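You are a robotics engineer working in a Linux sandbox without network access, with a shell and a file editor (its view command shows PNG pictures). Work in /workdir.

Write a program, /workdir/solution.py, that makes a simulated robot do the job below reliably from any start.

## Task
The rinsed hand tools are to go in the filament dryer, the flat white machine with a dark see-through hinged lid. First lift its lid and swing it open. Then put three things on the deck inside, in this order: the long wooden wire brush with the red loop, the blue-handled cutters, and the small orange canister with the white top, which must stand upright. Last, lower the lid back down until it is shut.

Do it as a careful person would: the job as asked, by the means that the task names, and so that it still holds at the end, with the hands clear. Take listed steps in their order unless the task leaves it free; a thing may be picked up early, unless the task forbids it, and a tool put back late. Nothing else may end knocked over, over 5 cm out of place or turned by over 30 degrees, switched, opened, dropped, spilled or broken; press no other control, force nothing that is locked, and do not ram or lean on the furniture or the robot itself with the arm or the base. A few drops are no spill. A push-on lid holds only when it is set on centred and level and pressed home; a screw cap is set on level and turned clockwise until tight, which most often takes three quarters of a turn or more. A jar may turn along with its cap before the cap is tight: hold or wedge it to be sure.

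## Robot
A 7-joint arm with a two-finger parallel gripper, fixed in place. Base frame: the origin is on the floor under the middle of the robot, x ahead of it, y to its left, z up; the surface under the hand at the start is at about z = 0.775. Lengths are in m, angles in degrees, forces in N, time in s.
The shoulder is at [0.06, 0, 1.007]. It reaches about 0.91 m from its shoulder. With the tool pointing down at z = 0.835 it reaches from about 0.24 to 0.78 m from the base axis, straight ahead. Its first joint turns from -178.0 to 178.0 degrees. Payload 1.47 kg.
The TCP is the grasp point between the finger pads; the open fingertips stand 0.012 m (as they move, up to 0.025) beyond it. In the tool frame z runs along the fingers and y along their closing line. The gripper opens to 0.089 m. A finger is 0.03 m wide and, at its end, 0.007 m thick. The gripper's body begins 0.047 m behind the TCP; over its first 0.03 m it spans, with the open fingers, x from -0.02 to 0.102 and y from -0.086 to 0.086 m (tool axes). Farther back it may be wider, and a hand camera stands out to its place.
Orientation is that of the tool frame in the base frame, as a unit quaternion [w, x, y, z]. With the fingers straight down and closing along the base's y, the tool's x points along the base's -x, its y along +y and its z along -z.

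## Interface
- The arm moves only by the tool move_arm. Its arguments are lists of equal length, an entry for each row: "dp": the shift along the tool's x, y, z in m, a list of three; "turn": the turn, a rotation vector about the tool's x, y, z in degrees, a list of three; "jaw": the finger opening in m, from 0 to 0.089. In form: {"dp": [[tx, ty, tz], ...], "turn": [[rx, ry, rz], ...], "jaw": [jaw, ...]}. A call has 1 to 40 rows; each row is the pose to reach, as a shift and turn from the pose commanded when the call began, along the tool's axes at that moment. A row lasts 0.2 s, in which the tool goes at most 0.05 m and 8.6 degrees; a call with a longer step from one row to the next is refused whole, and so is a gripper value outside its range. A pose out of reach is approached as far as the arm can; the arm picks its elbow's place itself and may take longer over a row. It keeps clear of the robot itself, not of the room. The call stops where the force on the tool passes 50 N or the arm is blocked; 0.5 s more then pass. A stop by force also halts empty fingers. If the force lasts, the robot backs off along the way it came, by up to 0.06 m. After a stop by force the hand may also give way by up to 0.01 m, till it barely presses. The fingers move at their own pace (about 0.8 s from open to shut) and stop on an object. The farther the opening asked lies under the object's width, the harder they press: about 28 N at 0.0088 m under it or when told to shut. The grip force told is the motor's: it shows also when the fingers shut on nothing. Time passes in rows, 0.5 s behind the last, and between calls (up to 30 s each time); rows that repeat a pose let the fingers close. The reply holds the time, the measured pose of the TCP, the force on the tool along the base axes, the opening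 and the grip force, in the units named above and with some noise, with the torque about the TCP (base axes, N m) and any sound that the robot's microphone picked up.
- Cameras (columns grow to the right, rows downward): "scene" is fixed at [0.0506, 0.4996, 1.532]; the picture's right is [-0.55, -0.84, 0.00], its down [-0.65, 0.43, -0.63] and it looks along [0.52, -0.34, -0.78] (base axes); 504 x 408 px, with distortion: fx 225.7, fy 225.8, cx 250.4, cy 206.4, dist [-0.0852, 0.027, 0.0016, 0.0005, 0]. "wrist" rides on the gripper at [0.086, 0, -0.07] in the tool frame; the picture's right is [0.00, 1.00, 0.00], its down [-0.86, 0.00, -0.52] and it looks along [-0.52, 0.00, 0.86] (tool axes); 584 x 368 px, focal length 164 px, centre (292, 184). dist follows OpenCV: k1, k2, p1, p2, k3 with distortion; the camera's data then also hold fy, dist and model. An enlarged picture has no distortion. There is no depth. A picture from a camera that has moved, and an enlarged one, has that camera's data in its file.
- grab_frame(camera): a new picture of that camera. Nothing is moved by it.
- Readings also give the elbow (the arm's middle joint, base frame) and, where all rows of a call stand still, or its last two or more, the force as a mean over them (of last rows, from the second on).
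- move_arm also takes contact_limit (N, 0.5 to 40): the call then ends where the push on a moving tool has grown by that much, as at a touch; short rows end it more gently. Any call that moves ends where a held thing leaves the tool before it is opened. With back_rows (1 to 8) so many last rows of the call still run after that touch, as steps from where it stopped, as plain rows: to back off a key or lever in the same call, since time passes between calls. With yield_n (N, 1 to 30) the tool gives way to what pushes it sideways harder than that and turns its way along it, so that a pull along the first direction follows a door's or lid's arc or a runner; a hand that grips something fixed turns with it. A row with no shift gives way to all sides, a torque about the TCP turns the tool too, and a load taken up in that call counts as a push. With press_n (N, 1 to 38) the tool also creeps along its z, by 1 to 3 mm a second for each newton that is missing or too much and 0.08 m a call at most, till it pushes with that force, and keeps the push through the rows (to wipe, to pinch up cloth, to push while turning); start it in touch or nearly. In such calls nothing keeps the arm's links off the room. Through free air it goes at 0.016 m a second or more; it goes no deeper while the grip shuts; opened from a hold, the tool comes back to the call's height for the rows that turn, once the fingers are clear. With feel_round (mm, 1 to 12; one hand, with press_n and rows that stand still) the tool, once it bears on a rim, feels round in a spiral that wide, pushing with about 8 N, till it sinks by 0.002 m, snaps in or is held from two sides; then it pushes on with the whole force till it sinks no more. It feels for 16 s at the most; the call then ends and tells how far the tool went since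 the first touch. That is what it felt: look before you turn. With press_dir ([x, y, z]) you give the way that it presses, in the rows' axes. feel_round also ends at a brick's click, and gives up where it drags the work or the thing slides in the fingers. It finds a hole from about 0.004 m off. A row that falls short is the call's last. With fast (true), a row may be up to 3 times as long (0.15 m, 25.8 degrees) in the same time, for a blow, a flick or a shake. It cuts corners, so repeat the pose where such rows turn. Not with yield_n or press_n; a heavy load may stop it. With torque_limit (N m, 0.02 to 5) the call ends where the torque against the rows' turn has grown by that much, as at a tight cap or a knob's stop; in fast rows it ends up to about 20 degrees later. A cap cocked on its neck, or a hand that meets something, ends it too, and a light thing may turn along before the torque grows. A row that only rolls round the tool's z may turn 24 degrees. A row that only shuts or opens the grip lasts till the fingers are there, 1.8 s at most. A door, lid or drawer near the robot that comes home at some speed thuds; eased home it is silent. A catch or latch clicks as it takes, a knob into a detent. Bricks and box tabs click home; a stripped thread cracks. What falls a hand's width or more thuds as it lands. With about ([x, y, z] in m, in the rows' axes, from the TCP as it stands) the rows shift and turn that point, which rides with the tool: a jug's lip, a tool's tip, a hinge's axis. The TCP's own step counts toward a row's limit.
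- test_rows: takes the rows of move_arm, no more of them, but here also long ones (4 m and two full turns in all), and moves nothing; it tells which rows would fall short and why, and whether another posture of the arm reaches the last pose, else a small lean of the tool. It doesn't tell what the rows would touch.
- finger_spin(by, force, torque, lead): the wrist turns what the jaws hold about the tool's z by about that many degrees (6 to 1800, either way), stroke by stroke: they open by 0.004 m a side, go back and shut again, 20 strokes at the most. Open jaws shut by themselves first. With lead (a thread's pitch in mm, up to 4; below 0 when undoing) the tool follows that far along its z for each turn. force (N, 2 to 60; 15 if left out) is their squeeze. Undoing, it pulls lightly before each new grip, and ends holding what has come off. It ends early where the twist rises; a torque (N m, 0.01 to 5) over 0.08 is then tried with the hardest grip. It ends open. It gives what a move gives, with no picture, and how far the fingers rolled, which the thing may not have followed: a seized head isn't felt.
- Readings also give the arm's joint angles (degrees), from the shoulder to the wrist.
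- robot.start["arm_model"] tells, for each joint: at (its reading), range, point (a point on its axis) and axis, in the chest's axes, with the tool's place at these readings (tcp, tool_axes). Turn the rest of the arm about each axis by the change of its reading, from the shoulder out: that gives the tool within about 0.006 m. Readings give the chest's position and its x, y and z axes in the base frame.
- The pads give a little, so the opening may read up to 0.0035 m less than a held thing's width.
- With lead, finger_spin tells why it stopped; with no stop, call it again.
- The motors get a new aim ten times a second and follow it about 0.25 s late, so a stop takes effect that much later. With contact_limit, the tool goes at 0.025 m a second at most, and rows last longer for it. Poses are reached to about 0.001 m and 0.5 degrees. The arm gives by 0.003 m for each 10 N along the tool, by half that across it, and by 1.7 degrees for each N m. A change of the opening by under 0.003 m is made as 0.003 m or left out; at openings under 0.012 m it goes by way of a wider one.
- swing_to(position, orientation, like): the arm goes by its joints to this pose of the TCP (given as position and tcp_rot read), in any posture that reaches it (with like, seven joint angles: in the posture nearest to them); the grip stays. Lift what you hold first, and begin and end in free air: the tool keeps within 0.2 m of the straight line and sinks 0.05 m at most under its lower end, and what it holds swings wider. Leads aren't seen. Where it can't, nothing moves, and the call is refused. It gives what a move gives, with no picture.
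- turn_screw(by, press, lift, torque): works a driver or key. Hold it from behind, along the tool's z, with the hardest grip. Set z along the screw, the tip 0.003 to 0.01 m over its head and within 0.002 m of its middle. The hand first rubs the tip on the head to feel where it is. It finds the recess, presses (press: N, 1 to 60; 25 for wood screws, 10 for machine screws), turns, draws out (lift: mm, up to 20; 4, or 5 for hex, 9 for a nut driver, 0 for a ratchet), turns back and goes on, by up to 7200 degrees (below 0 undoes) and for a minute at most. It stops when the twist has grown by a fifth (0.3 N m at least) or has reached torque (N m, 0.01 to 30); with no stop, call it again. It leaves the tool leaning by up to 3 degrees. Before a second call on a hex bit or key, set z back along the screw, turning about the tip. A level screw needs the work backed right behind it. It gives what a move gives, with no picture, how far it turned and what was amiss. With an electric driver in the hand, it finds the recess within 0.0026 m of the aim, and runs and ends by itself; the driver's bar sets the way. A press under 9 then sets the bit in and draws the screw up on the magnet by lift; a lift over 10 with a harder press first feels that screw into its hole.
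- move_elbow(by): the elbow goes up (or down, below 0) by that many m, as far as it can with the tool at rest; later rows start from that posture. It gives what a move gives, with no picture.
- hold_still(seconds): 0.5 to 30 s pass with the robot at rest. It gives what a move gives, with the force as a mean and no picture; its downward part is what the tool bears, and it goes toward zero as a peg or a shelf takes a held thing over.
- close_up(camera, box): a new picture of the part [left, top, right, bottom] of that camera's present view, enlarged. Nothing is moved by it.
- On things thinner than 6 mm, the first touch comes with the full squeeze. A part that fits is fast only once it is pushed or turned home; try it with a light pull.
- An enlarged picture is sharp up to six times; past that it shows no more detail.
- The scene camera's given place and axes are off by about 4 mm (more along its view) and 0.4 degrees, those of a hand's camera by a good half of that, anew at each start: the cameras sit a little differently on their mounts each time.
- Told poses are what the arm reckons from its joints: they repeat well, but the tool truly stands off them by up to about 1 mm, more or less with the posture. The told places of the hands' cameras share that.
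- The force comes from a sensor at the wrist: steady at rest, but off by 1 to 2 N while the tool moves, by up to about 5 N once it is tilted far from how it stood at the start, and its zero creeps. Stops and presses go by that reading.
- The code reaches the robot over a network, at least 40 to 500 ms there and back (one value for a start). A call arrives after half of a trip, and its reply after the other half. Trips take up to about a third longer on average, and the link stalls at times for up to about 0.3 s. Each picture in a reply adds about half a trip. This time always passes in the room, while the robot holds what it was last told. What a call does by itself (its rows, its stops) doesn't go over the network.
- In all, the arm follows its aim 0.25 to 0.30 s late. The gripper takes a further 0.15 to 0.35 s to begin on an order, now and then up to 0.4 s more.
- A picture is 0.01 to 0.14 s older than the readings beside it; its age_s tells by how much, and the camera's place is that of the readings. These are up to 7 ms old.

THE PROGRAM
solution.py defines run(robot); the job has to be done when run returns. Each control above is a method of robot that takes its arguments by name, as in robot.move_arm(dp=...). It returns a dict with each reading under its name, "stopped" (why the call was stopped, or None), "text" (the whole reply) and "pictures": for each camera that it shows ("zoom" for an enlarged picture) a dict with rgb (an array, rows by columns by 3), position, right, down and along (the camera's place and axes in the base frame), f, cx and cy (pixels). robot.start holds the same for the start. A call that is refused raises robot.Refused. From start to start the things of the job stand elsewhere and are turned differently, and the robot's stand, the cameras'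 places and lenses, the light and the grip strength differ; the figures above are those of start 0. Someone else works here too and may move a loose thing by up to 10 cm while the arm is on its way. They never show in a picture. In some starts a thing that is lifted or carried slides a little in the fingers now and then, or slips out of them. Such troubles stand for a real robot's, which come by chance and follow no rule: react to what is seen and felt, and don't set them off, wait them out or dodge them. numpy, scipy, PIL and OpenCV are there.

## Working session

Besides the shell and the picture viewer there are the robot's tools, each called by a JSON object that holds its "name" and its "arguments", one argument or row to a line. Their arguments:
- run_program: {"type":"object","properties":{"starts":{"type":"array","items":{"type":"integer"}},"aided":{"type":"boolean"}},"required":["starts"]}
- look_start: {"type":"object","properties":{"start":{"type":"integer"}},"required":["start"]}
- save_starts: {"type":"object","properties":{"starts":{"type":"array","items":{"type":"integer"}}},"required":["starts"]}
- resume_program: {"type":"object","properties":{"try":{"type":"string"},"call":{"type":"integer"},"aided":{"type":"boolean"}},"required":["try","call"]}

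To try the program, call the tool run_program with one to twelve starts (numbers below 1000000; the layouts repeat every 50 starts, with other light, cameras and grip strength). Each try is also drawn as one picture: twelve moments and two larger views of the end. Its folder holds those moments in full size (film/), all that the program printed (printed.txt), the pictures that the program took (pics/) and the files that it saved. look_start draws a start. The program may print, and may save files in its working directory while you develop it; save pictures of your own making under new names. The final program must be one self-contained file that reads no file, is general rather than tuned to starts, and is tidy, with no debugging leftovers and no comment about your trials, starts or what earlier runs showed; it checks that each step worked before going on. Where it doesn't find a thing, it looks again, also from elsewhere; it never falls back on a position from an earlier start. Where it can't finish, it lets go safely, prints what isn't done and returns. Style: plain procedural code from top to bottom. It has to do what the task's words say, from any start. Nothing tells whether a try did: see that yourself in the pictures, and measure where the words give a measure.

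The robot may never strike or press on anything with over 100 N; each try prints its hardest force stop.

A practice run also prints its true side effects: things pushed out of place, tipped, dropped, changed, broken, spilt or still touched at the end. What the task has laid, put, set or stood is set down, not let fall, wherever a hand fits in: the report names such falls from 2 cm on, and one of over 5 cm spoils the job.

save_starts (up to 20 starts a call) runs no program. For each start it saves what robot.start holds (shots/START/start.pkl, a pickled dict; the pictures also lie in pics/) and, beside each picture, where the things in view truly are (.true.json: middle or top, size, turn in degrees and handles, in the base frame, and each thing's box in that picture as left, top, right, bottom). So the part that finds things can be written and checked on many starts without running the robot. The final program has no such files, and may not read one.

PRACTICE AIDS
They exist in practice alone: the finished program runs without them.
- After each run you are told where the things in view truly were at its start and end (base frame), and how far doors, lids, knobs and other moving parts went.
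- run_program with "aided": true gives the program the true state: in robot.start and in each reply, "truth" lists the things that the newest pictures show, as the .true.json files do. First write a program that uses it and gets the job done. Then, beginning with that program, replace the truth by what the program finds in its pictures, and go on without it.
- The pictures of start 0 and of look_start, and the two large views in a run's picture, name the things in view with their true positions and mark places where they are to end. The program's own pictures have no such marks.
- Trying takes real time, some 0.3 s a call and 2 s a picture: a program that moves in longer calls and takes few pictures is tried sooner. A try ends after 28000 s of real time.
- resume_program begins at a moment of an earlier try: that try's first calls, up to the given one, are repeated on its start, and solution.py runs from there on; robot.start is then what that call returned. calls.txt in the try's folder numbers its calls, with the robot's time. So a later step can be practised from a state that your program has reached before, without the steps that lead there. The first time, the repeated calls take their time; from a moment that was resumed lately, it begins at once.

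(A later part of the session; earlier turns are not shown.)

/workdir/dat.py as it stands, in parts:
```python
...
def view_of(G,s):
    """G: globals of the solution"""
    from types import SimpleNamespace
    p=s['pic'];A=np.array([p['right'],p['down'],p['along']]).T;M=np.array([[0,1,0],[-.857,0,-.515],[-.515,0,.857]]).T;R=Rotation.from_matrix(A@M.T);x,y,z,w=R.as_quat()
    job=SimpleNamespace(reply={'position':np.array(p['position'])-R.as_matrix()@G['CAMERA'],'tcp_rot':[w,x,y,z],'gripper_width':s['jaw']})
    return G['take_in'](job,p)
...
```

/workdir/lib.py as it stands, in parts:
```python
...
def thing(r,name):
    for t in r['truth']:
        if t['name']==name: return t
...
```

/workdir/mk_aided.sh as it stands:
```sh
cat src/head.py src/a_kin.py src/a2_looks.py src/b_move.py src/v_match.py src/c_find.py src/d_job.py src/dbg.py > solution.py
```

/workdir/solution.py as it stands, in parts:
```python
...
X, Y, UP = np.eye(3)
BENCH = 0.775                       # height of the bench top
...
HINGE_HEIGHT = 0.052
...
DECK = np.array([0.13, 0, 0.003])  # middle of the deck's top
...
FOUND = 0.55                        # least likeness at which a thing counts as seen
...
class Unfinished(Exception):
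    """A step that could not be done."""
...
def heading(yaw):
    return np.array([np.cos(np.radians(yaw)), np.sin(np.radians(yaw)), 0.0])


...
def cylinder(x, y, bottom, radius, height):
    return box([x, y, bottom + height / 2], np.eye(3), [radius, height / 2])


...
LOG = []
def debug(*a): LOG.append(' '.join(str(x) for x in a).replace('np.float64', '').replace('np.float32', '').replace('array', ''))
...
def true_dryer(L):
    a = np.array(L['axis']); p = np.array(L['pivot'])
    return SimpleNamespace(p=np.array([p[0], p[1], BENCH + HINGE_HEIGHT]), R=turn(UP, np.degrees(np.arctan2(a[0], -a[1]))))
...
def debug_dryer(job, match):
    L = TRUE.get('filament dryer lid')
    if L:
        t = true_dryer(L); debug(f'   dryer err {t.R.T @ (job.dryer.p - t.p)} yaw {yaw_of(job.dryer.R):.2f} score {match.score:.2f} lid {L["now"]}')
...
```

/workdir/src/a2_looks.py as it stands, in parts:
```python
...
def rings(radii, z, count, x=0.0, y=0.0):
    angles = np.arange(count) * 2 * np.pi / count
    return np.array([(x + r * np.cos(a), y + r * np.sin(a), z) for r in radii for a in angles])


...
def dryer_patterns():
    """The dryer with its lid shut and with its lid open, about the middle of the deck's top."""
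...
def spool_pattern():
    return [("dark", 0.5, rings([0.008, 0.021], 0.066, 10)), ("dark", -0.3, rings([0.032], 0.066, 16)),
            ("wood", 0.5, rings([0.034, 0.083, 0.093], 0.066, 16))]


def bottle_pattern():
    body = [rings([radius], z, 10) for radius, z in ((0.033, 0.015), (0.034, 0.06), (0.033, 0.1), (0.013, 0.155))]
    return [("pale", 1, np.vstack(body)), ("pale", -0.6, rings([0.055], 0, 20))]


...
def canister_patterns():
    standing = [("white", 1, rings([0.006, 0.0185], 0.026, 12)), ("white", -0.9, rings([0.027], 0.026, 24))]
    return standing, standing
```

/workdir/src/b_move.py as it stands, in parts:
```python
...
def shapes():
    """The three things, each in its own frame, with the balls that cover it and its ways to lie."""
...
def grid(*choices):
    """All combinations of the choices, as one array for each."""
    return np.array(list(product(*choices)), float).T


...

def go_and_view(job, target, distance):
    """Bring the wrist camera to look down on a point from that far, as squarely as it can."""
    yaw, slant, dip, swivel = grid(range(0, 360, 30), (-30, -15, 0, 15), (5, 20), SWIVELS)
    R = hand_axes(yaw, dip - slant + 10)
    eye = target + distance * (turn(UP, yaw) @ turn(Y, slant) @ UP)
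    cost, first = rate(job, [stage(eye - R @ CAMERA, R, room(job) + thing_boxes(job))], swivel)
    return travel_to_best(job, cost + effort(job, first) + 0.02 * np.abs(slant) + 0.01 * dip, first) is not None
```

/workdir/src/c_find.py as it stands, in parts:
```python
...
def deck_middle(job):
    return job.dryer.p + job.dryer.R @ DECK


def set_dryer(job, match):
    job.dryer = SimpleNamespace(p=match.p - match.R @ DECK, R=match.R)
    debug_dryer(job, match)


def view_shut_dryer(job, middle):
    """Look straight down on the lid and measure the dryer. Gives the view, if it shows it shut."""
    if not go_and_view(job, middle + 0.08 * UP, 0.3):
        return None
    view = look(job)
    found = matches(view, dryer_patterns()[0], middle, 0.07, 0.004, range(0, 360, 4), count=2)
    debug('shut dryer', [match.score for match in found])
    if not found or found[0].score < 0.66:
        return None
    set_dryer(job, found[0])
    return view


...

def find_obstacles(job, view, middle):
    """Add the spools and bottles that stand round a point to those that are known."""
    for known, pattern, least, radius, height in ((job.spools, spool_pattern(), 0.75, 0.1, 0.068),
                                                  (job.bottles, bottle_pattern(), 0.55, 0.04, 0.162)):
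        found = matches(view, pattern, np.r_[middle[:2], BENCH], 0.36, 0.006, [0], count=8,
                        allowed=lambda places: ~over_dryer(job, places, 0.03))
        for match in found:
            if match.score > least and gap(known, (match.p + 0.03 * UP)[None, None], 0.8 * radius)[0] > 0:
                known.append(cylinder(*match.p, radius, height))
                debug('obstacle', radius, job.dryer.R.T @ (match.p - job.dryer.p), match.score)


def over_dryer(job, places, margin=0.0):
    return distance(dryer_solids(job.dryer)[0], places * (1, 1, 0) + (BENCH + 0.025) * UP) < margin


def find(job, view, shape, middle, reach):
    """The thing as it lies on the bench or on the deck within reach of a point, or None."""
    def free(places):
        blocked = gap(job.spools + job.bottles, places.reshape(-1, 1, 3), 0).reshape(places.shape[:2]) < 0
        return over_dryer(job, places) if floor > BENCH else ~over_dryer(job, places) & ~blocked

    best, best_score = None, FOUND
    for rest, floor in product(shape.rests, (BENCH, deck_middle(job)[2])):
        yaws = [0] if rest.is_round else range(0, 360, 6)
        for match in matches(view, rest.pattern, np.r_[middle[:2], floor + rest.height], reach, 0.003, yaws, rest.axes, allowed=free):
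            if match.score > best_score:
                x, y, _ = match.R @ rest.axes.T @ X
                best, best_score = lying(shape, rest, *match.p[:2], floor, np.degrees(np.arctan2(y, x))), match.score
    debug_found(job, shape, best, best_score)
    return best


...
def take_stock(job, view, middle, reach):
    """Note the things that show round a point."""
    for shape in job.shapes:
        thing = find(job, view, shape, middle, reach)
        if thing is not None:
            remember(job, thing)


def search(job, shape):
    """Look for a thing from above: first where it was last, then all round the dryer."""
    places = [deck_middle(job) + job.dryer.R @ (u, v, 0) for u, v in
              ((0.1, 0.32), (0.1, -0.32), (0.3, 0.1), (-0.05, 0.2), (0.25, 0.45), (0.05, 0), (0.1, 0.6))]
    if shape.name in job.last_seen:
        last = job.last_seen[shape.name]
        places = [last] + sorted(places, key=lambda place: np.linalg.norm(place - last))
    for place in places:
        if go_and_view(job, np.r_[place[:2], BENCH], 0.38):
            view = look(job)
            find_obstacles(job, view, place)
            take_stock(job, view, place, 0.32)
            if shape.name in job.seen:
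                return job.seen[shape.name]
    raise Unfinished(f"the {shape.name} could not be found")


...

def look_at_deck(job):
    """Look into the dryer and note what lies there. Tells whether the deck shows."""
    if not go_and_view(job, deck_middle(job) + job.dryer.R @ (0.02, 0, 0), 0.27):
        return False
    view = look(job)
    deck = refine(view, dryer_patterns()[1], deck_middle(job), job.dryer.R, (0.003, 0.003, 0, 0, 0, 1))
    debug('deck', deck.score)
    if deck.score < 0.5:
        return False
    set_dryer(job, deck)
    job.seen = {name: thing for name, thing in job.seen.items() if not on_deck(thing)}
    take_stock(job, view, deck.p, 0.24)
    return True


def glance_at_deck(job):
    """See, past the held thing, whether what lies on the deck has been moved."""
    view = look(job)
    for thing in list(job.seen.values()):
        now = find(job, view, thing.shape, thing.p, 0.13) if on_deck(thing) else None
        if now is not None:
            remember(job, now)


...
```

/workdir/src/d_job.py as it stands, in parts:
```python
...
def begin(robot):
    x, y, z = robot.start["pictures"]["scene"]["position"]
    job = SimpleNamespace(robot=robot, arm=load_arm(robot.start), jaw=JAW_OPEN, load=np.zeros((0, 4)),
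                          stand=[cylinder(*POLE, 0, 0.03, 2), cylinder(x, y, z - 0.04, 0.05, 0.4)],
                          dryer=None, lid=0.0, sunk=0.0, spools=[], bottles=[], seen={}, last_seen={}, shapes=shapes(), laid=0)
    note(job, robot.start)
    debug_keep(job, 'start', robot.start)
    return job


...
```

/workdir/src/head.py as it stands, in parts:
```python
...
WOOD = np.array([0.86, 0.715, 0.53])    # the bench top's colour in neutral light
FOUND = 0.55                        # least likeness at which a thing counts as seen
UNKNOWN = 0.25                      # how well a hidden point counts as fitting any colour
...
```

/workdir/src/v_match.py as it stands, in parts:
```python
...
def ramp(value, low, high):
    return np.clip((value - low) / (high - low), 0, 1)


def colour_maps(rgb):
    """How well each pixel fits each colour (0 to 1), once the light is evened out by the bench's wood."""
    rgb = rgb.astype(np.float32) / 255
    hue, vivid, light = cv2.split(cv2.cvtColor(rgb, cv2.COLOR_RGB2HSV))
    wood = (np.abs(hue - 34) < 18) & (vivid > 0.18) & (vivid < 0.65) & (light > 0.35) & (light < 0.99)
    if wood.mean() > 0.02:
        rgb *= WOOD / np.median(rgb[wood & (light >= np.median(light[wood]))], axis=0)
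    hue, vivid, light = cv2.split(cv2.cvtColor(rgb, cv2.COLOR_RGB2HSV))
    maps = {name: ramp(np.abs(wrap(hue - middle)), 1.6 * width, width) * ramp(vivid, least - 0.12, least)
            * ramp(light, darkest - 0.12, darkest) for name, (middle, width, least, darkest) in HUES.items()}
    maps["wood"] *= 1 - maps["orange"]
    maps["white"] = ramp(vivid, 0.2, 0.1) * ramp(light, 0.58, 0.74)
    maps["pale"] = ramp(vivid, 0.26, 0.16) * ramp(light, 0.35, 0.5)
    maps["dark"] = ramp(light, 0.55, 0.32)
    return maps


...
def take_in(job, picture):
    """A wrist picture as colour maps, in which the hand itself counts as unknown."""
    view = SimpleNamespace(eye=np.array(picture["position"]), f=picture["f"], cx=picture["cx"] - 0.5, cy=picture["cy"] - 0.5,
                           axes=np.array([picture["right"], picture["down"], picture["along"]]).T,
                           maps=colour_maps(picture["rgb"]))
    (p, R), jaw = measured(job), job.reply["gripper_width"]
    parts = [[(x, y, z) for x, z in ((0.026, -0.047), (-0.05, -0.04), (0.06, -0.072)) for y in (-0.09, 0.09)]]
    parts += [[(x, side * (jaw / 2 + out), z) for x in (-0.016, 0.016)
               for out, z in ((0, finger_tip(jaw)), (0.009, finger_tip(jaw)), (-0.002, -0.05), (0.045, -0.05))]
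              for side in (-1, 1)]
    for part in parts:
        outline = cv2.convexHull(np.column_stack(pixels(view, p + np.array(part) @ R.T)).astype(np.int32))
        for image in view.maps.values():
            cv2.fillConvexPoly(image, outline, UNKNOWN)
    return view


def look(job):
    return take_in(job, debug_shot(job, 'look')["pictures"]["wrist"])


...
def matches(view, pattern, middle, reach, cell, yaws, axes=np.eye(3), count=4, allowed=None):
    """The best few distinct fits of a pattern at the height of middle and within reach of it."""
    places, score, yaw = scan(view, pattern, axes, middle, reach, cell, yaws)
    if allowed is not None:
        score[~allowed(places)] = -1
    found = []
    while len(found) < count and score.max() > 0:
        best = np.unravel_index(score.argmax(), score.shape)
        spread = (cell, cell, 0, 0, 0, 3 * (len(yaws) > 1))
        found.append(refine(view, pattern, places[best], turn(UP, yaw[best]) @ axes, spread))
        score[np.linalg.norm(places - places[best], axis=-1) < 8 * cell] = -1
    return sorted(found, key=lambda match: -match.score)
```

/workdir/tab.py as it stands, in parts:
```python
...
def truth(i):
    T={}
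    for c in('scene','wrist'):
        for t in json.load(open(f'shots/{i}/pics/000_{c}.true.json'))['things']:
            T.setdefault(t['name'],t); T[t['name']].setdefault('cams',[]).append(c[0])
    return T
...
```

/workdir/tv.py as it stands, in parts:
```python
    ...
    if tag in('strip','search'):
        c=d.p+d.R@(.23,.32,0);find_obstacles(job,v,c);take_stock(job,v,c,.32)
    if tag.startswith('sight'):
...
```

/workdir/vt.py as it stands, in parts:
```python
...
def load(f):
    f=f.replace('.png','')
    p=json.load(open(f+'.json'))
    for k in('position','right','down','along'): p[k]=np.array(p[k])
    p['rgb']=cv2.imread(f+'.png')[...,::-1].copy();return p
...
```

```bash
cd /workdir && python3 - <<'E'
def sub(f,*pairs):
    s=open(f).read()
    for a,b in zip(pairs[::2],pairs[1::2]):
        assert a in s,(f,a); s=s.replace(a,b)
    open(f,'w').write(s)
open('ed.py','w').write('''def sub(f,*pairs):
    s=open(f).read()
    for a,b in zip(pairs[::2],pairs[1::2]):
        assert a in s,(f,a); s=s.replace(a,b)
    open(f,'w').write(s)
def cut(f,a,b,new):
    s=open(f).read();i=s.index(a);j=s.index(b,i) if b else len(s);open(f,'w').write(s[:i]+new+s[j:])
''')
from ed import cut
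sub('src/v_match.py','''    return maps
''','''    smooth = cv2.GaussianBlur(light, (3, 3), 0.6)
    maps["speck"] = ramp(cv2.morphologyEx(smooth, cv2.MORPH_BLACKHAT, np.ones((7, 7))), 0.025, 0.08)
    return maps
''','''    view = SimpleNamespace(eye=np.array(picture["position"]), f=picture["f"], cx=picture["cx"] - 0.5, cy=picture["cy"] - 0.5,
                           axes=np.array([picture["right"], picture["down"], picture["along"]]).T,
                           maps=colour_maps(picture["rgb"]))
''','''    axes = np.array([picture["right"], picture["down"], picture["along"]]).T
    view = SimpleNamespace(eye=picture["position"] + axes @ job.camera_offset, axes=axes, f=picture["f"],
                           cx=picture["cx"] - 0.5, cy=picture["cy"] - 0.5, maps=colour_maps(picture["rgb"]))
''')
sub('src/a2_looks.py','''    standing = [("white", 1, rings([0.006, 0.0185], 0.026, 12)), ("white", -0.9, rings([0.027], 0.026, 24))]
''','''    cap = rings([0.005, 0.0185], 0.026, 12)
    standing = [("white", 0.68, cap), ("white", -0.75, rings([0.027], 0.026, 24)),
                ("speck", 0.32, rings([0.0122], 0.026, 8)), ("speck", -0.4, cap)]
''')
sub('src/b_move.py','''def go_and_view(job, target, distance):''','''def go_and_view(job, target, distance, yaws=range(0, 360, 30)):''','grid(range(0, 360, 30), (-30, -15, 0, 15)','grid(yaws, (-30, -15, 0, 15)')
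sub('src/d_job.py',"dryer=None, lid=0.0,","camera_offset=np.zeros(3), dryer=None, lid=0.0,")
cut('src/c_find.py','def view_shut_dryer','def find_obstacles','''def view_shut_dryer(job, middle, yaws=range(0, 360, 30)):
    """Look straight down on the lid and measure the dryer. Gives the view, if it shows it shut."""
    if not go_and_view(job, middle + 0.08 * UP, 0.3, yaws):
        return None
    view = look(job)
    found = matches(view, dryer_patterns()[0], middle, 0.07, 0.004, range(0, 360, 4), count=2)
    debug('shut dryer', [match.score for match in found])
    if not found or found[0].score < 0.66:
        return None
    set_dryer(job, found[0])
    return view


def align_camera(job, view):
    """The camera sits a little off its told place, so the dryer seems to shift when it is seen
    again with the hand turned round. Correct both the camera's place and the dryer's."""
    before, yaw = deck_middle(job), np.degrees(np.arctan2(job.R[1, 0], job.R[0, 0]))
    other = view_shut_dryer(job, before, yaw + np.arange(120, 241, 30))
    if other is not None:
        job.camera_offset = np.linalg.pinv((other.axes - view.axes)[:2]) @ (before - deck_middle(job))[:2]
        job.dryer.p[:2] += (other.axes @ job.camera_offset)[:2]
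        find_obstacles(job, other, before, 0.6)
        debug('camera', job.camera_offset); debug_dryer(job, SimpleNamespace(score=0))


def find_dryer(job, view):
    """Make out the dryer from afar, looking round if need be. Gives a view of it from above."""
    level = (BENCH + HINGE_HEIGHT + DECK[2]) * UP
    for bearing in (0, 50, -50, 100, -100, None):
        guesses = matches(view, dryer_patterns()[0], 0.3 * X + level, 0.7, 0.01, range(0, 360, 10), count=3,
                          allowed=lambda places: np.abs(np.hypot(places[..., 0], places[..., 1]) - 0.6) < 0.3)
        debug('guesses', [(match.p, match.score) for match in guesses])
        for guess in guesses:
            above = view_shut_dryer(job, guess.p) if guess.score > 0.33 else None
            if above is not None:
                return above
        if bearing is not None and go_and_view(job, 0.5 * heading(bearing) + level, 0.45):
            view = look(job)
    raise Unfinished("the dryer was not found, so nothing was moved")


''')
cut('src/c_find.py','def find_obstacles','def over_dryer','''def find_obstacles(job, view, middle, reach):
    """Note the spools and bottles that stand round a point. Of two sightings the clearer one counts."""
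    for known, pattern, least, radius, height in ((job.spools, spool_pattern(), 0.8, 0.1, 0.068),
                                                  (job.bottles, bottle_pattern(), 0.72, 0.04, 0.162)):
        for match in matches(view, pattern, np.r_[middle[:2], BENCH], reach, 0.006, [0], count=10,
                             allowed=lambda places: ~over_dryer(job, places, 0.03)):
            solid = cylinder(*match.p, radius, height)
            solid.clarity = match.score - 0.3 * np.linalg.norm(match.p - view.eye)
            same = [other for other in known if np.linalg.norm(other.centre - solid.centre) < 1.7 * radius]
            if match.score > least and all(other.clarity < solid.clarity for other in same):
                known[:] = [other for other in known if all(other is not old for old in same)] + [solid]
                debug('obstacle', radius, job.dryer.R.T @ (match.p - job.dryer.p), round(float(match.score), 2))


''')
sub('src/c_find.py','def find(job, view, shape, middle, reach):','def find(job, view, shape, middle, reach, least=FOUND):','best, best_score = None, FOUND','best, best_score = None, least',
'yaws = [0] if rest.is_round else range(0, 360, 6)','yaws = range(0, 45, 9) if rest.is_round else range(0, 360, 6)',
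'now = find(job, view, thing.shape, thing.p, 0.13) if on_deck','now = find(job, view, thing.shape, thing.p, 0.13, 0.8) if on_deck')
sub('src/v_match.py','3 * (len(yaws) > 1))','3)')
cut('src/c_find.py','def search(','def look_at_deck','''def overview(job, place):
    """Look down on a part of the bench and note what stands and lies there."""
    if go_and_view(job, np.r_[place[:2], BENCH], 0.38):
        view = look(job)
        find_obstacles(job, view, place, 0.4)
        take_stock(job, view, place, 0.32)


def search(job, shape):
    """Look for a thing from above: first where it was last, then all round the dryer."""
    places = [deck_middle(job) + job.dryer.R @ (u, v, 0) for u, v in
              ((0.1, 0.32), (0.1, -0.32), (0.3, 0.1), (-0.05, 0.2), (0.25, 0.45), (0.05, 0), (0.1, 0.6))]
    if shape.name in job.last_seen:
        last = job.last_seen[shape.name]
        places = [last] + sorted(places, key=lambda place: np.linalg.norm(place - last))
    for place in places:
        overview(job, place)
        if shape.name in job.seen:
            return job.seen[shape.name]
    raise Unfinished(f"the {shape.name} could not be found")


def survey(job):
    """Find the dryer, the three things and what stands near them."""
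    first = take_in(job, job.robot.start["pictures"]["wrist"])
    above = find_dryer(job, first)
    for view in (first, above):
        find_obstacles(job, view, deck_middle(job), 0.6)
    align_camera(job, above)
    for shape in job.shapes:
        if shape.name not in job.seen:
            search(job, shape)
    overview(job, job.seen[job.shapes[0].name].p)


''')
sub('dat.py',"job=SimpleNamespace(reply=","job=SimpleNamespace(camera_offset=np.zeros(3),reply=")
sub('tv.py',"find_obstacles(job,v,c)","find_obstacles(job,v,c,.4)")
E
sh mk_aided.sh; cat > t9.py <<'E'
exec(open('solution.py').read());from dat import *
from tab import truth
for i in range(40):
    s=pickle.load(open(f'shots/{i}/start.pkl','rb'));T=truth(i);d=true_dryer(T['filament dryer lid']);LOG.clear()
    job=SimpleNamespace(camera_offset=np.zeros(3),reply=s,dryer=d,spools=[],bottles=[]);v=take_in(job,s['pictures']['wrist']);level=.83*UP
    g=matches(v,dryer_patterns()[0],0.3*X+level,0.7,0.01,range(0,360,10),count=3,allowed=lambda places: np.abs(np.hypot(places[..., 0], places[..., 1]) - 0.6) < 0.3)
    find_obstacles(job,v,deck_middle(job),.6)
    f=lambda o:np.round(d.R.T@(o.centre-d.p),2)[:2].tolist()
    print(i,[(round(float(m.score),2),round(1000*np.linalg.norm(m.p-deck_middle(job)))) for m in g],'B',[f(o) for o in job.bottles],'S',[f(o) for o in job.spools if f(o)[1]<.65])
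E
python3 t9.py | sed 's/, /,/g'; python3 tv.py '011*' strip,deck,sight_can | grep -o "^start[0-9:]*\|canister.*" | paste - - | awk '{printf "%s %s %s; ", $1,$3,$7}'
```

```text
0 [(0.57,31),(0.48,83),(0.42,45)] B [[0.01,0.4],[-0.35,0.11]] S [[0.24,0.57],[0.08,-0.32],[0.36,-0.27],[0.04,0.56]]
1 [(0.46,57),(0.4,859),(0.4,19)] B [[0.02,0.4],[-0.31,0.09],[-0.51,-0.01]] S [[0.04,0.55],[0.25,0.57],[0.36,-0.27]]
2 [(0.65,7),(0.39,909),(0.36,110)] B [] S [[0.08,-0.32],[0.36,-0.27]]
3 [(0.49,85),(0.49,4),(0.41,454)] B [[0.01,0.4]] S [[0.09,-0.31],[0.24,0.56],[0.35,-0.26],[0.44,0.56]]
4 [(0.53,9),(0.49,66),(0.39,454)] B [[0.01,0.4],[-0.24,0.2]] S [[0.04,0.55],[0.08,-0.33],[0.24,0.57],[0.36,-0.27]]
5 [(0.44,46),(0.43,746),(0.39,82)] B [[0.01,0.41],[-0.31,0.19]] S [[0.04,0.56],[0.24,0.58]]
6 [(0.51,16),(0.41,899),(0.41,985)] B [[0.01,0.4],[-0.31,0.13]] S [[0.04,0.55],[0.24,0.56],[0.44,0.56],[0.35,-0.26]]
7 [(0.6,12),(0.45,471),(0.41,609)] B [[0.0,0.41]] S [[0.23,0.57],[0.07,-0.31],[0.03,0.56]]
8 [(0.51,18),(0.47,62),(0.39,484)] B [] S [[0.08,-0.31],[0.35,-0.27]]
9 [(0.62,3),(0.44,95),(0.37,67)] B [] S [[0.35,-0.26],[0.07,-0.31]]
10 [(0.56,13),(0.38,461),(0.38,54)] B [[0.01,0.41]] S [[0.08,-0.31],[0.04,0.55],[0.24,0.57]]
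11 [(0.58,5),(0.49,87),(0.47,77)] B [] S [[0.08,-0.31],[0.35,-0.27]]
12 [(0.56,16),(0.53,64),(0.4,82)] B [[0.01,0.41]] S [[0.04,0.56],[0.08,-0.34],[0.24,0.57],[0.35,-0.28]]
13 [(0.57,13),(0.51,67),(0.39,460)] B [[0.01,0.4]] S [[0.03,0.55],[0.23,0.56],[0.08,-0.33],[0.35,-0.27]]
14 [(0.56,8),(0.52,79),(0.49,86)] B [] S [[0.09,-0.31],[0.36,-0.27]]
15 [(0.57,4),(0.45,84),(0.38,55)] B [] S [[0.08,-0.31]]
16 [(0.55,16),(0.43,77),(0.39,79)] B [[0.01,0.4]] S [[0.04,0.55],[0.08,-0.34],[0.24,0.56],[0.35,-0.27],[0.44,0.56]]
17 [(0.47,10),(0.42,767),(0.39,708)] B [[-0.31,0.15],[0.01,0.4]] S [[0.04,0.56],[0.24,0.57],[0.44,0.57]]
18 [(0.56,19),(0.44,890),(0.4,818)] B [[0.01,0.41],[-0.3,0.17]] S [[0.45,0.56],[0.24,0.57],[0.04,0.55],[0.35,-0.27]]
19 [(0.53,4),(0.4,490),(0.38,653)] B [[0.01,0.4]] S [[0.34,-0.27],[0.07,-0.31],[0.24,0.56],[0.44,0.56],[0.04,0.56]]
20 [(0.56,8),(0.43,36),(0.43,473)] B [[0.01,0.4],[-0.27,0.1]] S [[0.08,-0.3],[0.23,0.57],[0.03,0.55],[0.34,-0.26],[0.43,0.56]]
21 [(0.61,4),(0.45,72),(0.44,100)] B [] S [[0.44,0.56],[0.34,-0.27]]
22 [(0.56,24),(0.43,64),(0.41,446)] B [] S [[0.04,0.55],[0.08,-0.32],[0.25,0.56],[0.35,-0.26]]
23 [(0.57,16),(0.48,56),(0.44,468)] B [[0.01,0.41]] S [[0.24,0.57],[0.07,-0.32],[0.04,0.56],[0.35,-0.26]]
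24 [(0.66,7),(0.41,462),(0.41,57)] B [[0.01,0.41],[-0.19,0.23]] S [[0.25,0.57],[0.08,-0.32],[0.04,0.56],[0.36,-0.27]]
25 [(0.59,19),(0.49,35),(0.35,68)] B [[0.01,0.41]] S [[0.04,0.56],[0.24,0.57],[0.35,-0.26],[0.07,-0.33]]
26 [(0.48,8),(0.41,778),(0.38,75)] B [[0.02,0.4],[-0.31,0.1]] S [[0.04,0.56],[0.25,0.57]]
27 [(0.48,74),(0.47,52),(0.41,688)] B [[0.01,0.41],[-0.35,0.18]] S [[0.44,0.57],[0.24,0.57],[0.03,0.56],[0.35,-0.25]]
28 [(0.49,74),(0.45,11),(0.39,469)] B [[0.01,0.41],[-0.23,0.48]] S [[0.04,0.56],[0.09,-0.33]]
29 [(0.47,31),(0.42,764),(0.4,89)] B [[-0.31,0.15]] S [[0.04,0.56],[0.24,0.57],[0.44,0.57]]
30 [(0.6,5),(0.37,902),(0.36,951)] B [] S [[0.35,-0.25],[0.44,0.56],[0.24,0.56]]
31 [(0.47,11),(0.44,860),(0.39,788)] B [[0.02,0.4]] S [[0.04,0.55],[0.24,0.56],[0.45,0.56],[0.36,-0.27]]
32 [(0.5,15),(0.43,772),(0.41,720)] B [[0.01,0.41],[-0.3,0.14]] S [[0.24,0.57],[0.45,0.57],[0.04,0.55],[0.35,-0.26]]
33 [(0.58,20),(0.57,20),(0.4,454)] B [[0.01,0.4]] S [[0.04,0.55],[0.35,-0.26],[0.24,0.57],[0.08,-0.32],[0.45,0.56]]
34 [(0.53,3),(0.45,95),(0.4,74)] B [[0.01,0.41]] S [[0.08,-0.31],[0.35,-0.26],[0.44,0.57],[0.24,0.57]]
35 [(0.58,26),(0.44,971),(0.39,885)] B [[0.01,0.4],[-0.31,0.08]] S [[0.24,0.56],[0.44,0.56],[0.04,0.55],[0.35,-0.27]]
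36 [(0.48,7),(0.42,807),(0.39,751)] B [[0.01,0.4],[-0.35,0.13]] S [[0.04,0.55],[0.24,0.57],[0.45,0.57]]
37 [(0.61,20),(0.61,20),(0.4,7)] B [[0.02,0.4]] S [[0.04,0.55],[0.24,0.57],[0.07,-0.33],[0.35,-0.26]]
38 [(0.5,4),(0.45,75),(0.42,743)] B [[0.01,0.41]] S [[0.44,0.57],[0.24,0.57],[0.35,-0.26]]
39 [(0.51,23),(0.45,907),(0.41,831)] B [[0.01,0.4],[-0.5,0.16]] S [[0.04,0.55],[0.44,0.56],[0.24,0.57],[0.35,-0.26]]
start0:2 0.98 1mm; start0:6 0.61 643mm; start0:9 0.56 296mm; start0:12 0.58 297mm; start0:15 0.86 1mm; start0:20 0.90 1mm; start0:25 0.92 1mm; start14:2 0.99 4mm; start14:6 0.58 649mm; start14:9 0.56 313mm; start14:12 0.66 646mm; start14:15 0.96 3mm; start14:20 0.96 2mm; start14:25 0.97 2mm; start3:2 0.94 1mm; start3:6 0.57 611mm; start3:9 0.57 283mm; start3:12 0.65 610mm; start3:15 0.99 5mm; start3:20 0.99 4mm; start3:25 1.00 4mm; start36:2 0.79 3mm; start36:6 0.59 522mm; start36:9 0.58 3mm; start36:12 0.58 1mm; start36:15 0.61 522mm; start36:18 1.00 2mm; start36:23 1.00 2mm; start36:28 1.00 2mm; start4:2 0.89 4mm; start4:6 none ; start4:13 none ; start4:16 none ; start4:19 0.91 4mm; start4:24 0.91 4mm; start4:29 0.91 4mm; start5:2 0.84 8mm; start5:6 0.60 555mm; start5:9 none ; start5:12 none ; start5:16 0.99 7mm; start5:21 0.98 5mm; start5:26 0.94 5mm; 
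```

```bash
cd /workdir && python3 - <<'E'
from ed import *
sub('src/a2_looks.py','("white", -0.75, rings','("white", -1.05, rings','("speck", -0.4, cap)','("speck", -0.7, cap)')
sub('src/c_find.py','allowed=lambda places: ~over_dryer(job, places, 0.03))','allowed=lambda places: ~over_dryer(job, places, 0.03) & (from_base(places) > 0.25))',
'np.abs(np.hypot(places[..., 0], places[..., 1]) - 0.6) < 0.3','np.abs(from_base(places) - 0.6) < 0.3','middle, 0.07, 0.004','middle, 0.11, 0.004',
'def set_dryer(','''def from_base(places):
    return np.hypot(places[..., 0], places[..., 1])


def set_dryer(''')
sub('src/head.py','FOUND = 0.55 ','FOUND = 0.6  ')
E
sh mk_aided.sh;  python3 tv.py '011*' strip,deck,sight_can | grep -o "^start[0-9:]*\|canister.*" | paste - - | awk '{printf "%s %s %s; ", $1,$3,$7}'
```

```text
start0:2 0.98 1mm; start0:6 none ; start0:9 none ; start0:12 none ; start0:15 0.78 0mm; start0:20 0.86 1mm; start0:25 0.89 1mm; start14:2 0.99 4mm; start14:6 none ; start14:9 none ; start14:12 none ; start14:15 0.95 3mm; start14:20 0.95 2mm; start14:25 0.95 2mm; start3:2 0.93 1mm; start3:6 none ; start3:9 none ; start3:12 none ; start3:15 0.99 5mm; start3:20 0.98 4mm; start3:25 1.00 4mm; start36:2 0.79 3mm; start36:6 none ; start36:9 none ; start36:12 none ; start36:15 none ; start36:18 1.00 2mm; start36:23 1.00 2mm; start36:28 1.00 2mm; start4:2 0.89 4mm; start4:6 none ; start4:13 none ; start4:16 none ; start4:19 0.88 4mm; start4:24 0.88 4mm; start4:29 0.87 4mm; start5:2 0.83 8mm; start5:6 none ; start5:9 none ; start5:12 none ; start5:16 0.98 7mm; start5:21 0.98 5mm; start5:26 0.91 5mm; 
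```

{"name": "run_program", "arguments": {
  "starts": [1,2,7,15],
  "aided": true
}}

```text
start 1: the program ran to its end; ended at 260 s after 125 calls; force stops 0; side effects: none; picture: runs/012_start1/film.png
truly, at the start (base frame, m): filament dryer lid middle [0.431, 0.304, 0.888], turned to -0.0 degrees (shut 0.0, open 100.0); brass brush middle [0.233, 0.79, 0.788], turned 45.0 degrees; flush cutters middle [0.237, 0.422, 0.78], turned -23.0 degrees; spent desiccant canister middle [0.372, 0.544, 0.801], turned -168.0 degrees; isopropyl bottle cap middle [0.057, 0.498, 0.928], turned 136.0 degrees
truly, at the end (base frame, m): filament dryer lid middle [0.431, 0.304, 0.888], turned to -0.0 degrees (shut 0.0, open 100.0); filament dryer heat dial middle [0.565, 0.387, 0.824], turned to 0.0 degrees (shut 0.0, open 120.0); filament dryer middle [0.442, 0.315, 0.808], turned 135.0 degrees; filament dryer power switch middle [0.611, 0.35, 0.822], turned to -0.0 degrees (shut 0.0, open 44.0); untrimmed phone stand middle [0.665, 0.424, 0.815], turned 135.0 degrees; filament dryer plug middle [0.233, 0.247, 0.83], turned 39.0 degrees; empty spool middle [0.59, 0.047, 0.836], turned 55.0 degrees; filament dryer cord middle [0.337, 0.144, 0.79]; purple filament spool middle [0.771, 0.269, 0.808], turned 45.0 degrees; winder take up turntable middle [0.59, 0.047, 0.8], turned to -0.0 degrees (shut 0.0, open 360.0); spool winder crank middle [0.801, 0.094, 0.894], turned to -0.0 degrees (shut 0.0, open 360.0)
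truly, parts that move: filament dryer lid turns from 0 (shut) to 100 (open) degrees: -0 at the start, -0 to 89.1 on the way, -0 at the end; flush cutters handle turns from 0 (shut) to 19 (open) degrees: -0 at the start, -0 to -0 on the way, -0 at the end; filament dryer heat dial turns from 0 (shut) to 120 (open) degrees: 0 at the start, 0 to 0 on the way, 0 at the end; winder take up turntable turns from 0 (shut) to 360 (open) degrees: -0 at the start, -0 to -0 on the way, -0 at the end; filament dryer power switch turns from 0 (shut) to 44 (open) degrees: -0 at the start, -0 to -0 on the way, -0 at the end; filament dryer start button slides from 0 (shut) to 4 (open) mm: -0 at the start, -0 to -0 on the way, -0 at the end; spool winder crank turns from 0 (shut) to 360 (open) degrees: -0 at the start, -0 to -0 on the way, -0 at the end
Done: the three things are in the dryer and its lid is shut.

start 2: the program ran to its end; ended at 247 s after 125 calls; force stops 0; side effects: none; picture: runs/012_start2/film.png
truly, at the start (base frame, m): filament dryer lid middle [0.431, 0.304, 0.888], turned to -0.0 degrees (shut 0.0, open 100.0); brass brush middle [0.233, 0.79, 0.788], turned 45.0 degrees; flush cutters middle [0.158, 0.458, 0.78], turned 143.0 degrees; spent desiccant canister middle [0.301, 0.528, 0.801], turned 178.0 degrees; filament dryer plug middle [0.233, 0.247, 0.83], turned 39.0 degrees; filament dryer middle [0.442, 0.314, 0.808], turned 135.0 degrees; filament dryer cord middle [0.337, 0.143, 0.79]
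truly, at the end (base frame, m): filament dryer lid middle [0.431, 0.304, 0.888], turned to -0.0 degrees (shut 0.0, open 100.0); filament dryer heat dial middle [0.565, 0.387, 0.824], turned to 0.0 degrees (shut 0.0, open 120.0); filament dryer middle [0.442, 0.315, 0.808], turned 135.0 degrees; filament dryer power switch middle [0.611, 0.35, 0.822], turned to -0.0 degrees (shut 0.0, open 44.0); untrimmed phone stand middle [0.665, 0.424, 0.815], turned 135.0 degrees; filament dryer plug middle [0.233, 0.247, 0.83], turned 39.0 degrees; empty spool middle [0.59, 0.047, 0.836], turned 55.0 degrees; filament dryer cord middle [0.337, 0.144, 0.79]; purple filament spool middle [0.771, 0.269, 0.808], turned 45.0 degrees; winder take up turntable middle [0.59, 0.047, 0.8], turned to -0.0 degrees (shut 0.0, open 360.0); spool winder crank middle [0.801, 0.094, 0.894], turned to -0.0 degrees (shut 0.0, open 360.0)
truly, parts that move: filament dryer lid turns from 0 (shut) to 100 (open) degrees: -0 at the start, -0 to 86.8 on the way, -0 at the end; filament dryer heat dial turns from 0 (shut) to 120 (open) degrees: 0 at the start, 0 to 0 on the way, 0 at the end; winder take up turntable turns from 0 (shut) to 360 (open) degrees: -0 at the start, -0 to -0 on the way, -0 at the end; spool winder crank turns from 0 (shut) to 360 (open) degrees: -0 at the start, -0 to -0 on the way, -0 at the end; filament dryer power switch turns from 0 (shut) to 44 (open) degrees: -0 at the start, -0 to -0 on the way, -0 at the end; flush cutters handle turns from 0 (shut) to 19 (open) degrees: -0 at the start, -0 to -0 on the way, -0 at the end; filament dryer start button slides from 0 (shut) to 4 (open) mm: -0 at the start, -0 to -0 on the way, -0 at the end
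Done: the three things are in the dryer and its lid is shut.

start 7: the program crashed; ended at 154 s after 81 calls; force stops 0; side effects: none; picture: runs/012_start7/film.png
truly, at the start (base frame, m): filament dryer lid middle [0.47, -0.09, 0.888], turned to -0.0 degrees (shut 0.0, open 100.0); brass brush middle [0.673, 0.394, 0.788], turned 0.0 degrees; flush cutters middle [0.537, 0.175, 0.78], turned 74.0 degrees; spent desiccant canister middle [0.773, 0.115, 0.801], turned 74.0 degrees; filament dryer plug middle [0.29, 0.01, 0.83], turned -6.0 degrees
truly, at the end (base frame, m): filament dryer lid middle [0.281, -0.09, 0.971], turned to 88.5 degrees (shut 0.0, open 100.0); brass brush middle [0.509, -0.108, 0.839], turned 43.0 degrees; filament dryer deck top [0.466, -0.09, 0.829], turned 90.0 degrees; flush cutters middle [0.438, -0.167, 0.835], turned -105.0 degrees; spent desiccant canister middle [0.773, 0.115, 0.801], turned 74.0 degrees; flush cutters handle middle [0.434, -0.114, 0.835], turned to -0.0 degrees (shut 0.0, open 19.0); filament dryer middle [0.485, -0.09, 0.81], turned 90.0 degrees; filament dryer start button middle [0.619, 0.008, 0.819], slid to -0.0 (shut 0.0, open 0.004); filament dryer heat dial middle [0.624, -0.125, 0.823], turned to 0.0 degrees (shut 0.0, open 120.0); filament dryer power switch middle [0.631, -0.184, 0.821], turned to -0.0 degrees (shut 0.0, open 44.0); filament dryer plug middle [0.29, 0.01, 0.83], turned -6.0 degrees; untrimmed phone stand middle [0.72, -0.17, 0.815], turned 90.0 degrees; filament dryer cord middle [0.29, -0.137, 0.793]; isopropyl bottle cap middle [0.343, 0.312, 0.928], turned 91.0 degrees; empty spool middle [0.4, -0.384, 0.836], turned 10.0 degrees; purple filament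 spool middle [0.685, -0.355, 0.808], turned 0.0 degrees
truly, parts that move: filament dryer lid turns from 0 (shut) to 100 (open) degrees: -0 at the start, -0 to 89.1 on the way, 88.5 at the end; flush cutters handle turns from 0 (shut) to 19 (open) degrees: -0 at the start, -0 to -0 on the way, -0 at the end; winder take up turntable turns from 0 (shut) to 360 (open) degrees: -0 at the start, -0 to -0 on the way, -0 at the end; spool winder crank turns from 0 (shut) to 360 (open) degrees: -0 at the start, -0 to -0 on the way, -0 at the end; filament dryer heat dial turns from 0 (shut) to 120 (open) degrees: 0 at the start, 0 to 0 on the way, 0 at the end; filament dryer power switch turns from 0 (shut) to 44 (open) degrees: -0 at the start, -0 to -0 on the way, -0 at the end; winder supply turntable turns from 0 (shut) to 360 (open) degrees: 0 at the start, 0 to 0 on the way, 0 at the end; filament dryer start button slides from 0 (shut) to 4 (open) mm: -0 at the start, -0 to -0 on the way, -0 at the end
Traceback (most recent call last):
  File "solution.py", line 1189, in run
    load_deck(job)
    ~~~~~~~~~^^^^^
  File "solution.py", line 1169, in load_deck
    lay_next(job)
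    ~~~~~~~~^^^^^
  File "solution.py", line 1147, in lay_next
    hold = pick_up(job, job.seen.get(shape.name) or search(job, shape))
  File "solution.py", line 1081, in pick_up
    cost, first = rate_picks(job, thing, ways)
                  ~~~~~~~~~~^^^^^^^^^^^^^^^^^^
  File "solution.py", line 1040, in rate_picks
    near = others + job.spools + job.bottles + dryer_solids(job.dryer)[on_deck(thing):]
                                               ~~~~~~~~~~~~~~~~~~~~~~~^^^^^^^^^^^^^^^^^
TypeError: slice indices must be integers or None or have an __index__ method

start 15: the program ran to its end; ended at 277 s after 140 calls; force stops 0; side effects: none; picture: runs/012_start15/film.png
truly, at the start (base frame, m): filament dryer lid middle [0.502, 0.233, 0.888], turned to -0.0 degrees (shut 0.0, open 100.0); brass brush middle [0.304, 0.719, 0.788], turned 45.0 degrees; flush cutters middle [0.213, 0.299, 0.78], turned -47.0 degrees; spent desiccant canister middle [0.312, 0.517, 0.801], turned 107.0 degrees; filament dryer cord middle [0.408, 0.073, 0.79]
truly, at the end (base frame, m): filament dryer lid middle [0.502, 0.233, 0.888], turned to -0.0 degrees (shut 0.0, open 100.0); filament dryer middle [0.512, 0.244, 0.808], turned 135.0 degrees; filament dryer heat dial middle [0.635, 0.316, 0.824], turned to 0.0 degrees (shut 0.0, open 120.0); filament dryer power switch middle [0.682, 0.28, 0.822], turned to -0.0 degrees (shut 0.0, open 44.0); filament dryer plug middle [0.304, 0.177, 0.83], turned 39.0 degrees; untrimmed phone stand middle [0.735, 0.353, 0.815], turned 135.0 degrees; filament dryer cord middle [0.408, 0.073, 0.79]; isopropyl bottle cap middle [0.128, 0.428, 0.928], turned 136.0 degrees
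truly, parts that move: filament dryer lid turns from 0 (shut) to 100 (open) degrees: -0 at the start, -0 to 89.3 on the way, -0 at the end; filament dryer heat dial turns from 0 (shut) to 120 (open) degrees: 0 at the start, 0 to 0 on the way, 0 at the end; filament dryer power switch turns from 0 (shut) to 44 (open) degrees: -0 at the start, -0 to -0 on the way, -0 at the end; winder take up turntable turns from 0 (shut) to 360 (open) degrees: -0 at the start, -0 to -0 on the way, -0 at the end; spool winder crank turns from 0 (shut) to 360 (open) degrees: -0 at the start, -0 to -0 on the way, -0 at the end; flush cutters handle turns from 0 (shut) to 19 (open) degrees: -0 at the start, -0 to -0 on the way, -0 at the end; filament dryer start button slides from 0 (shut) to 4 (open) mm: -0 at the start, -0 to -0 on the way, -0 at the end
Done: the three things are in the dryer and its lid is shut.
```

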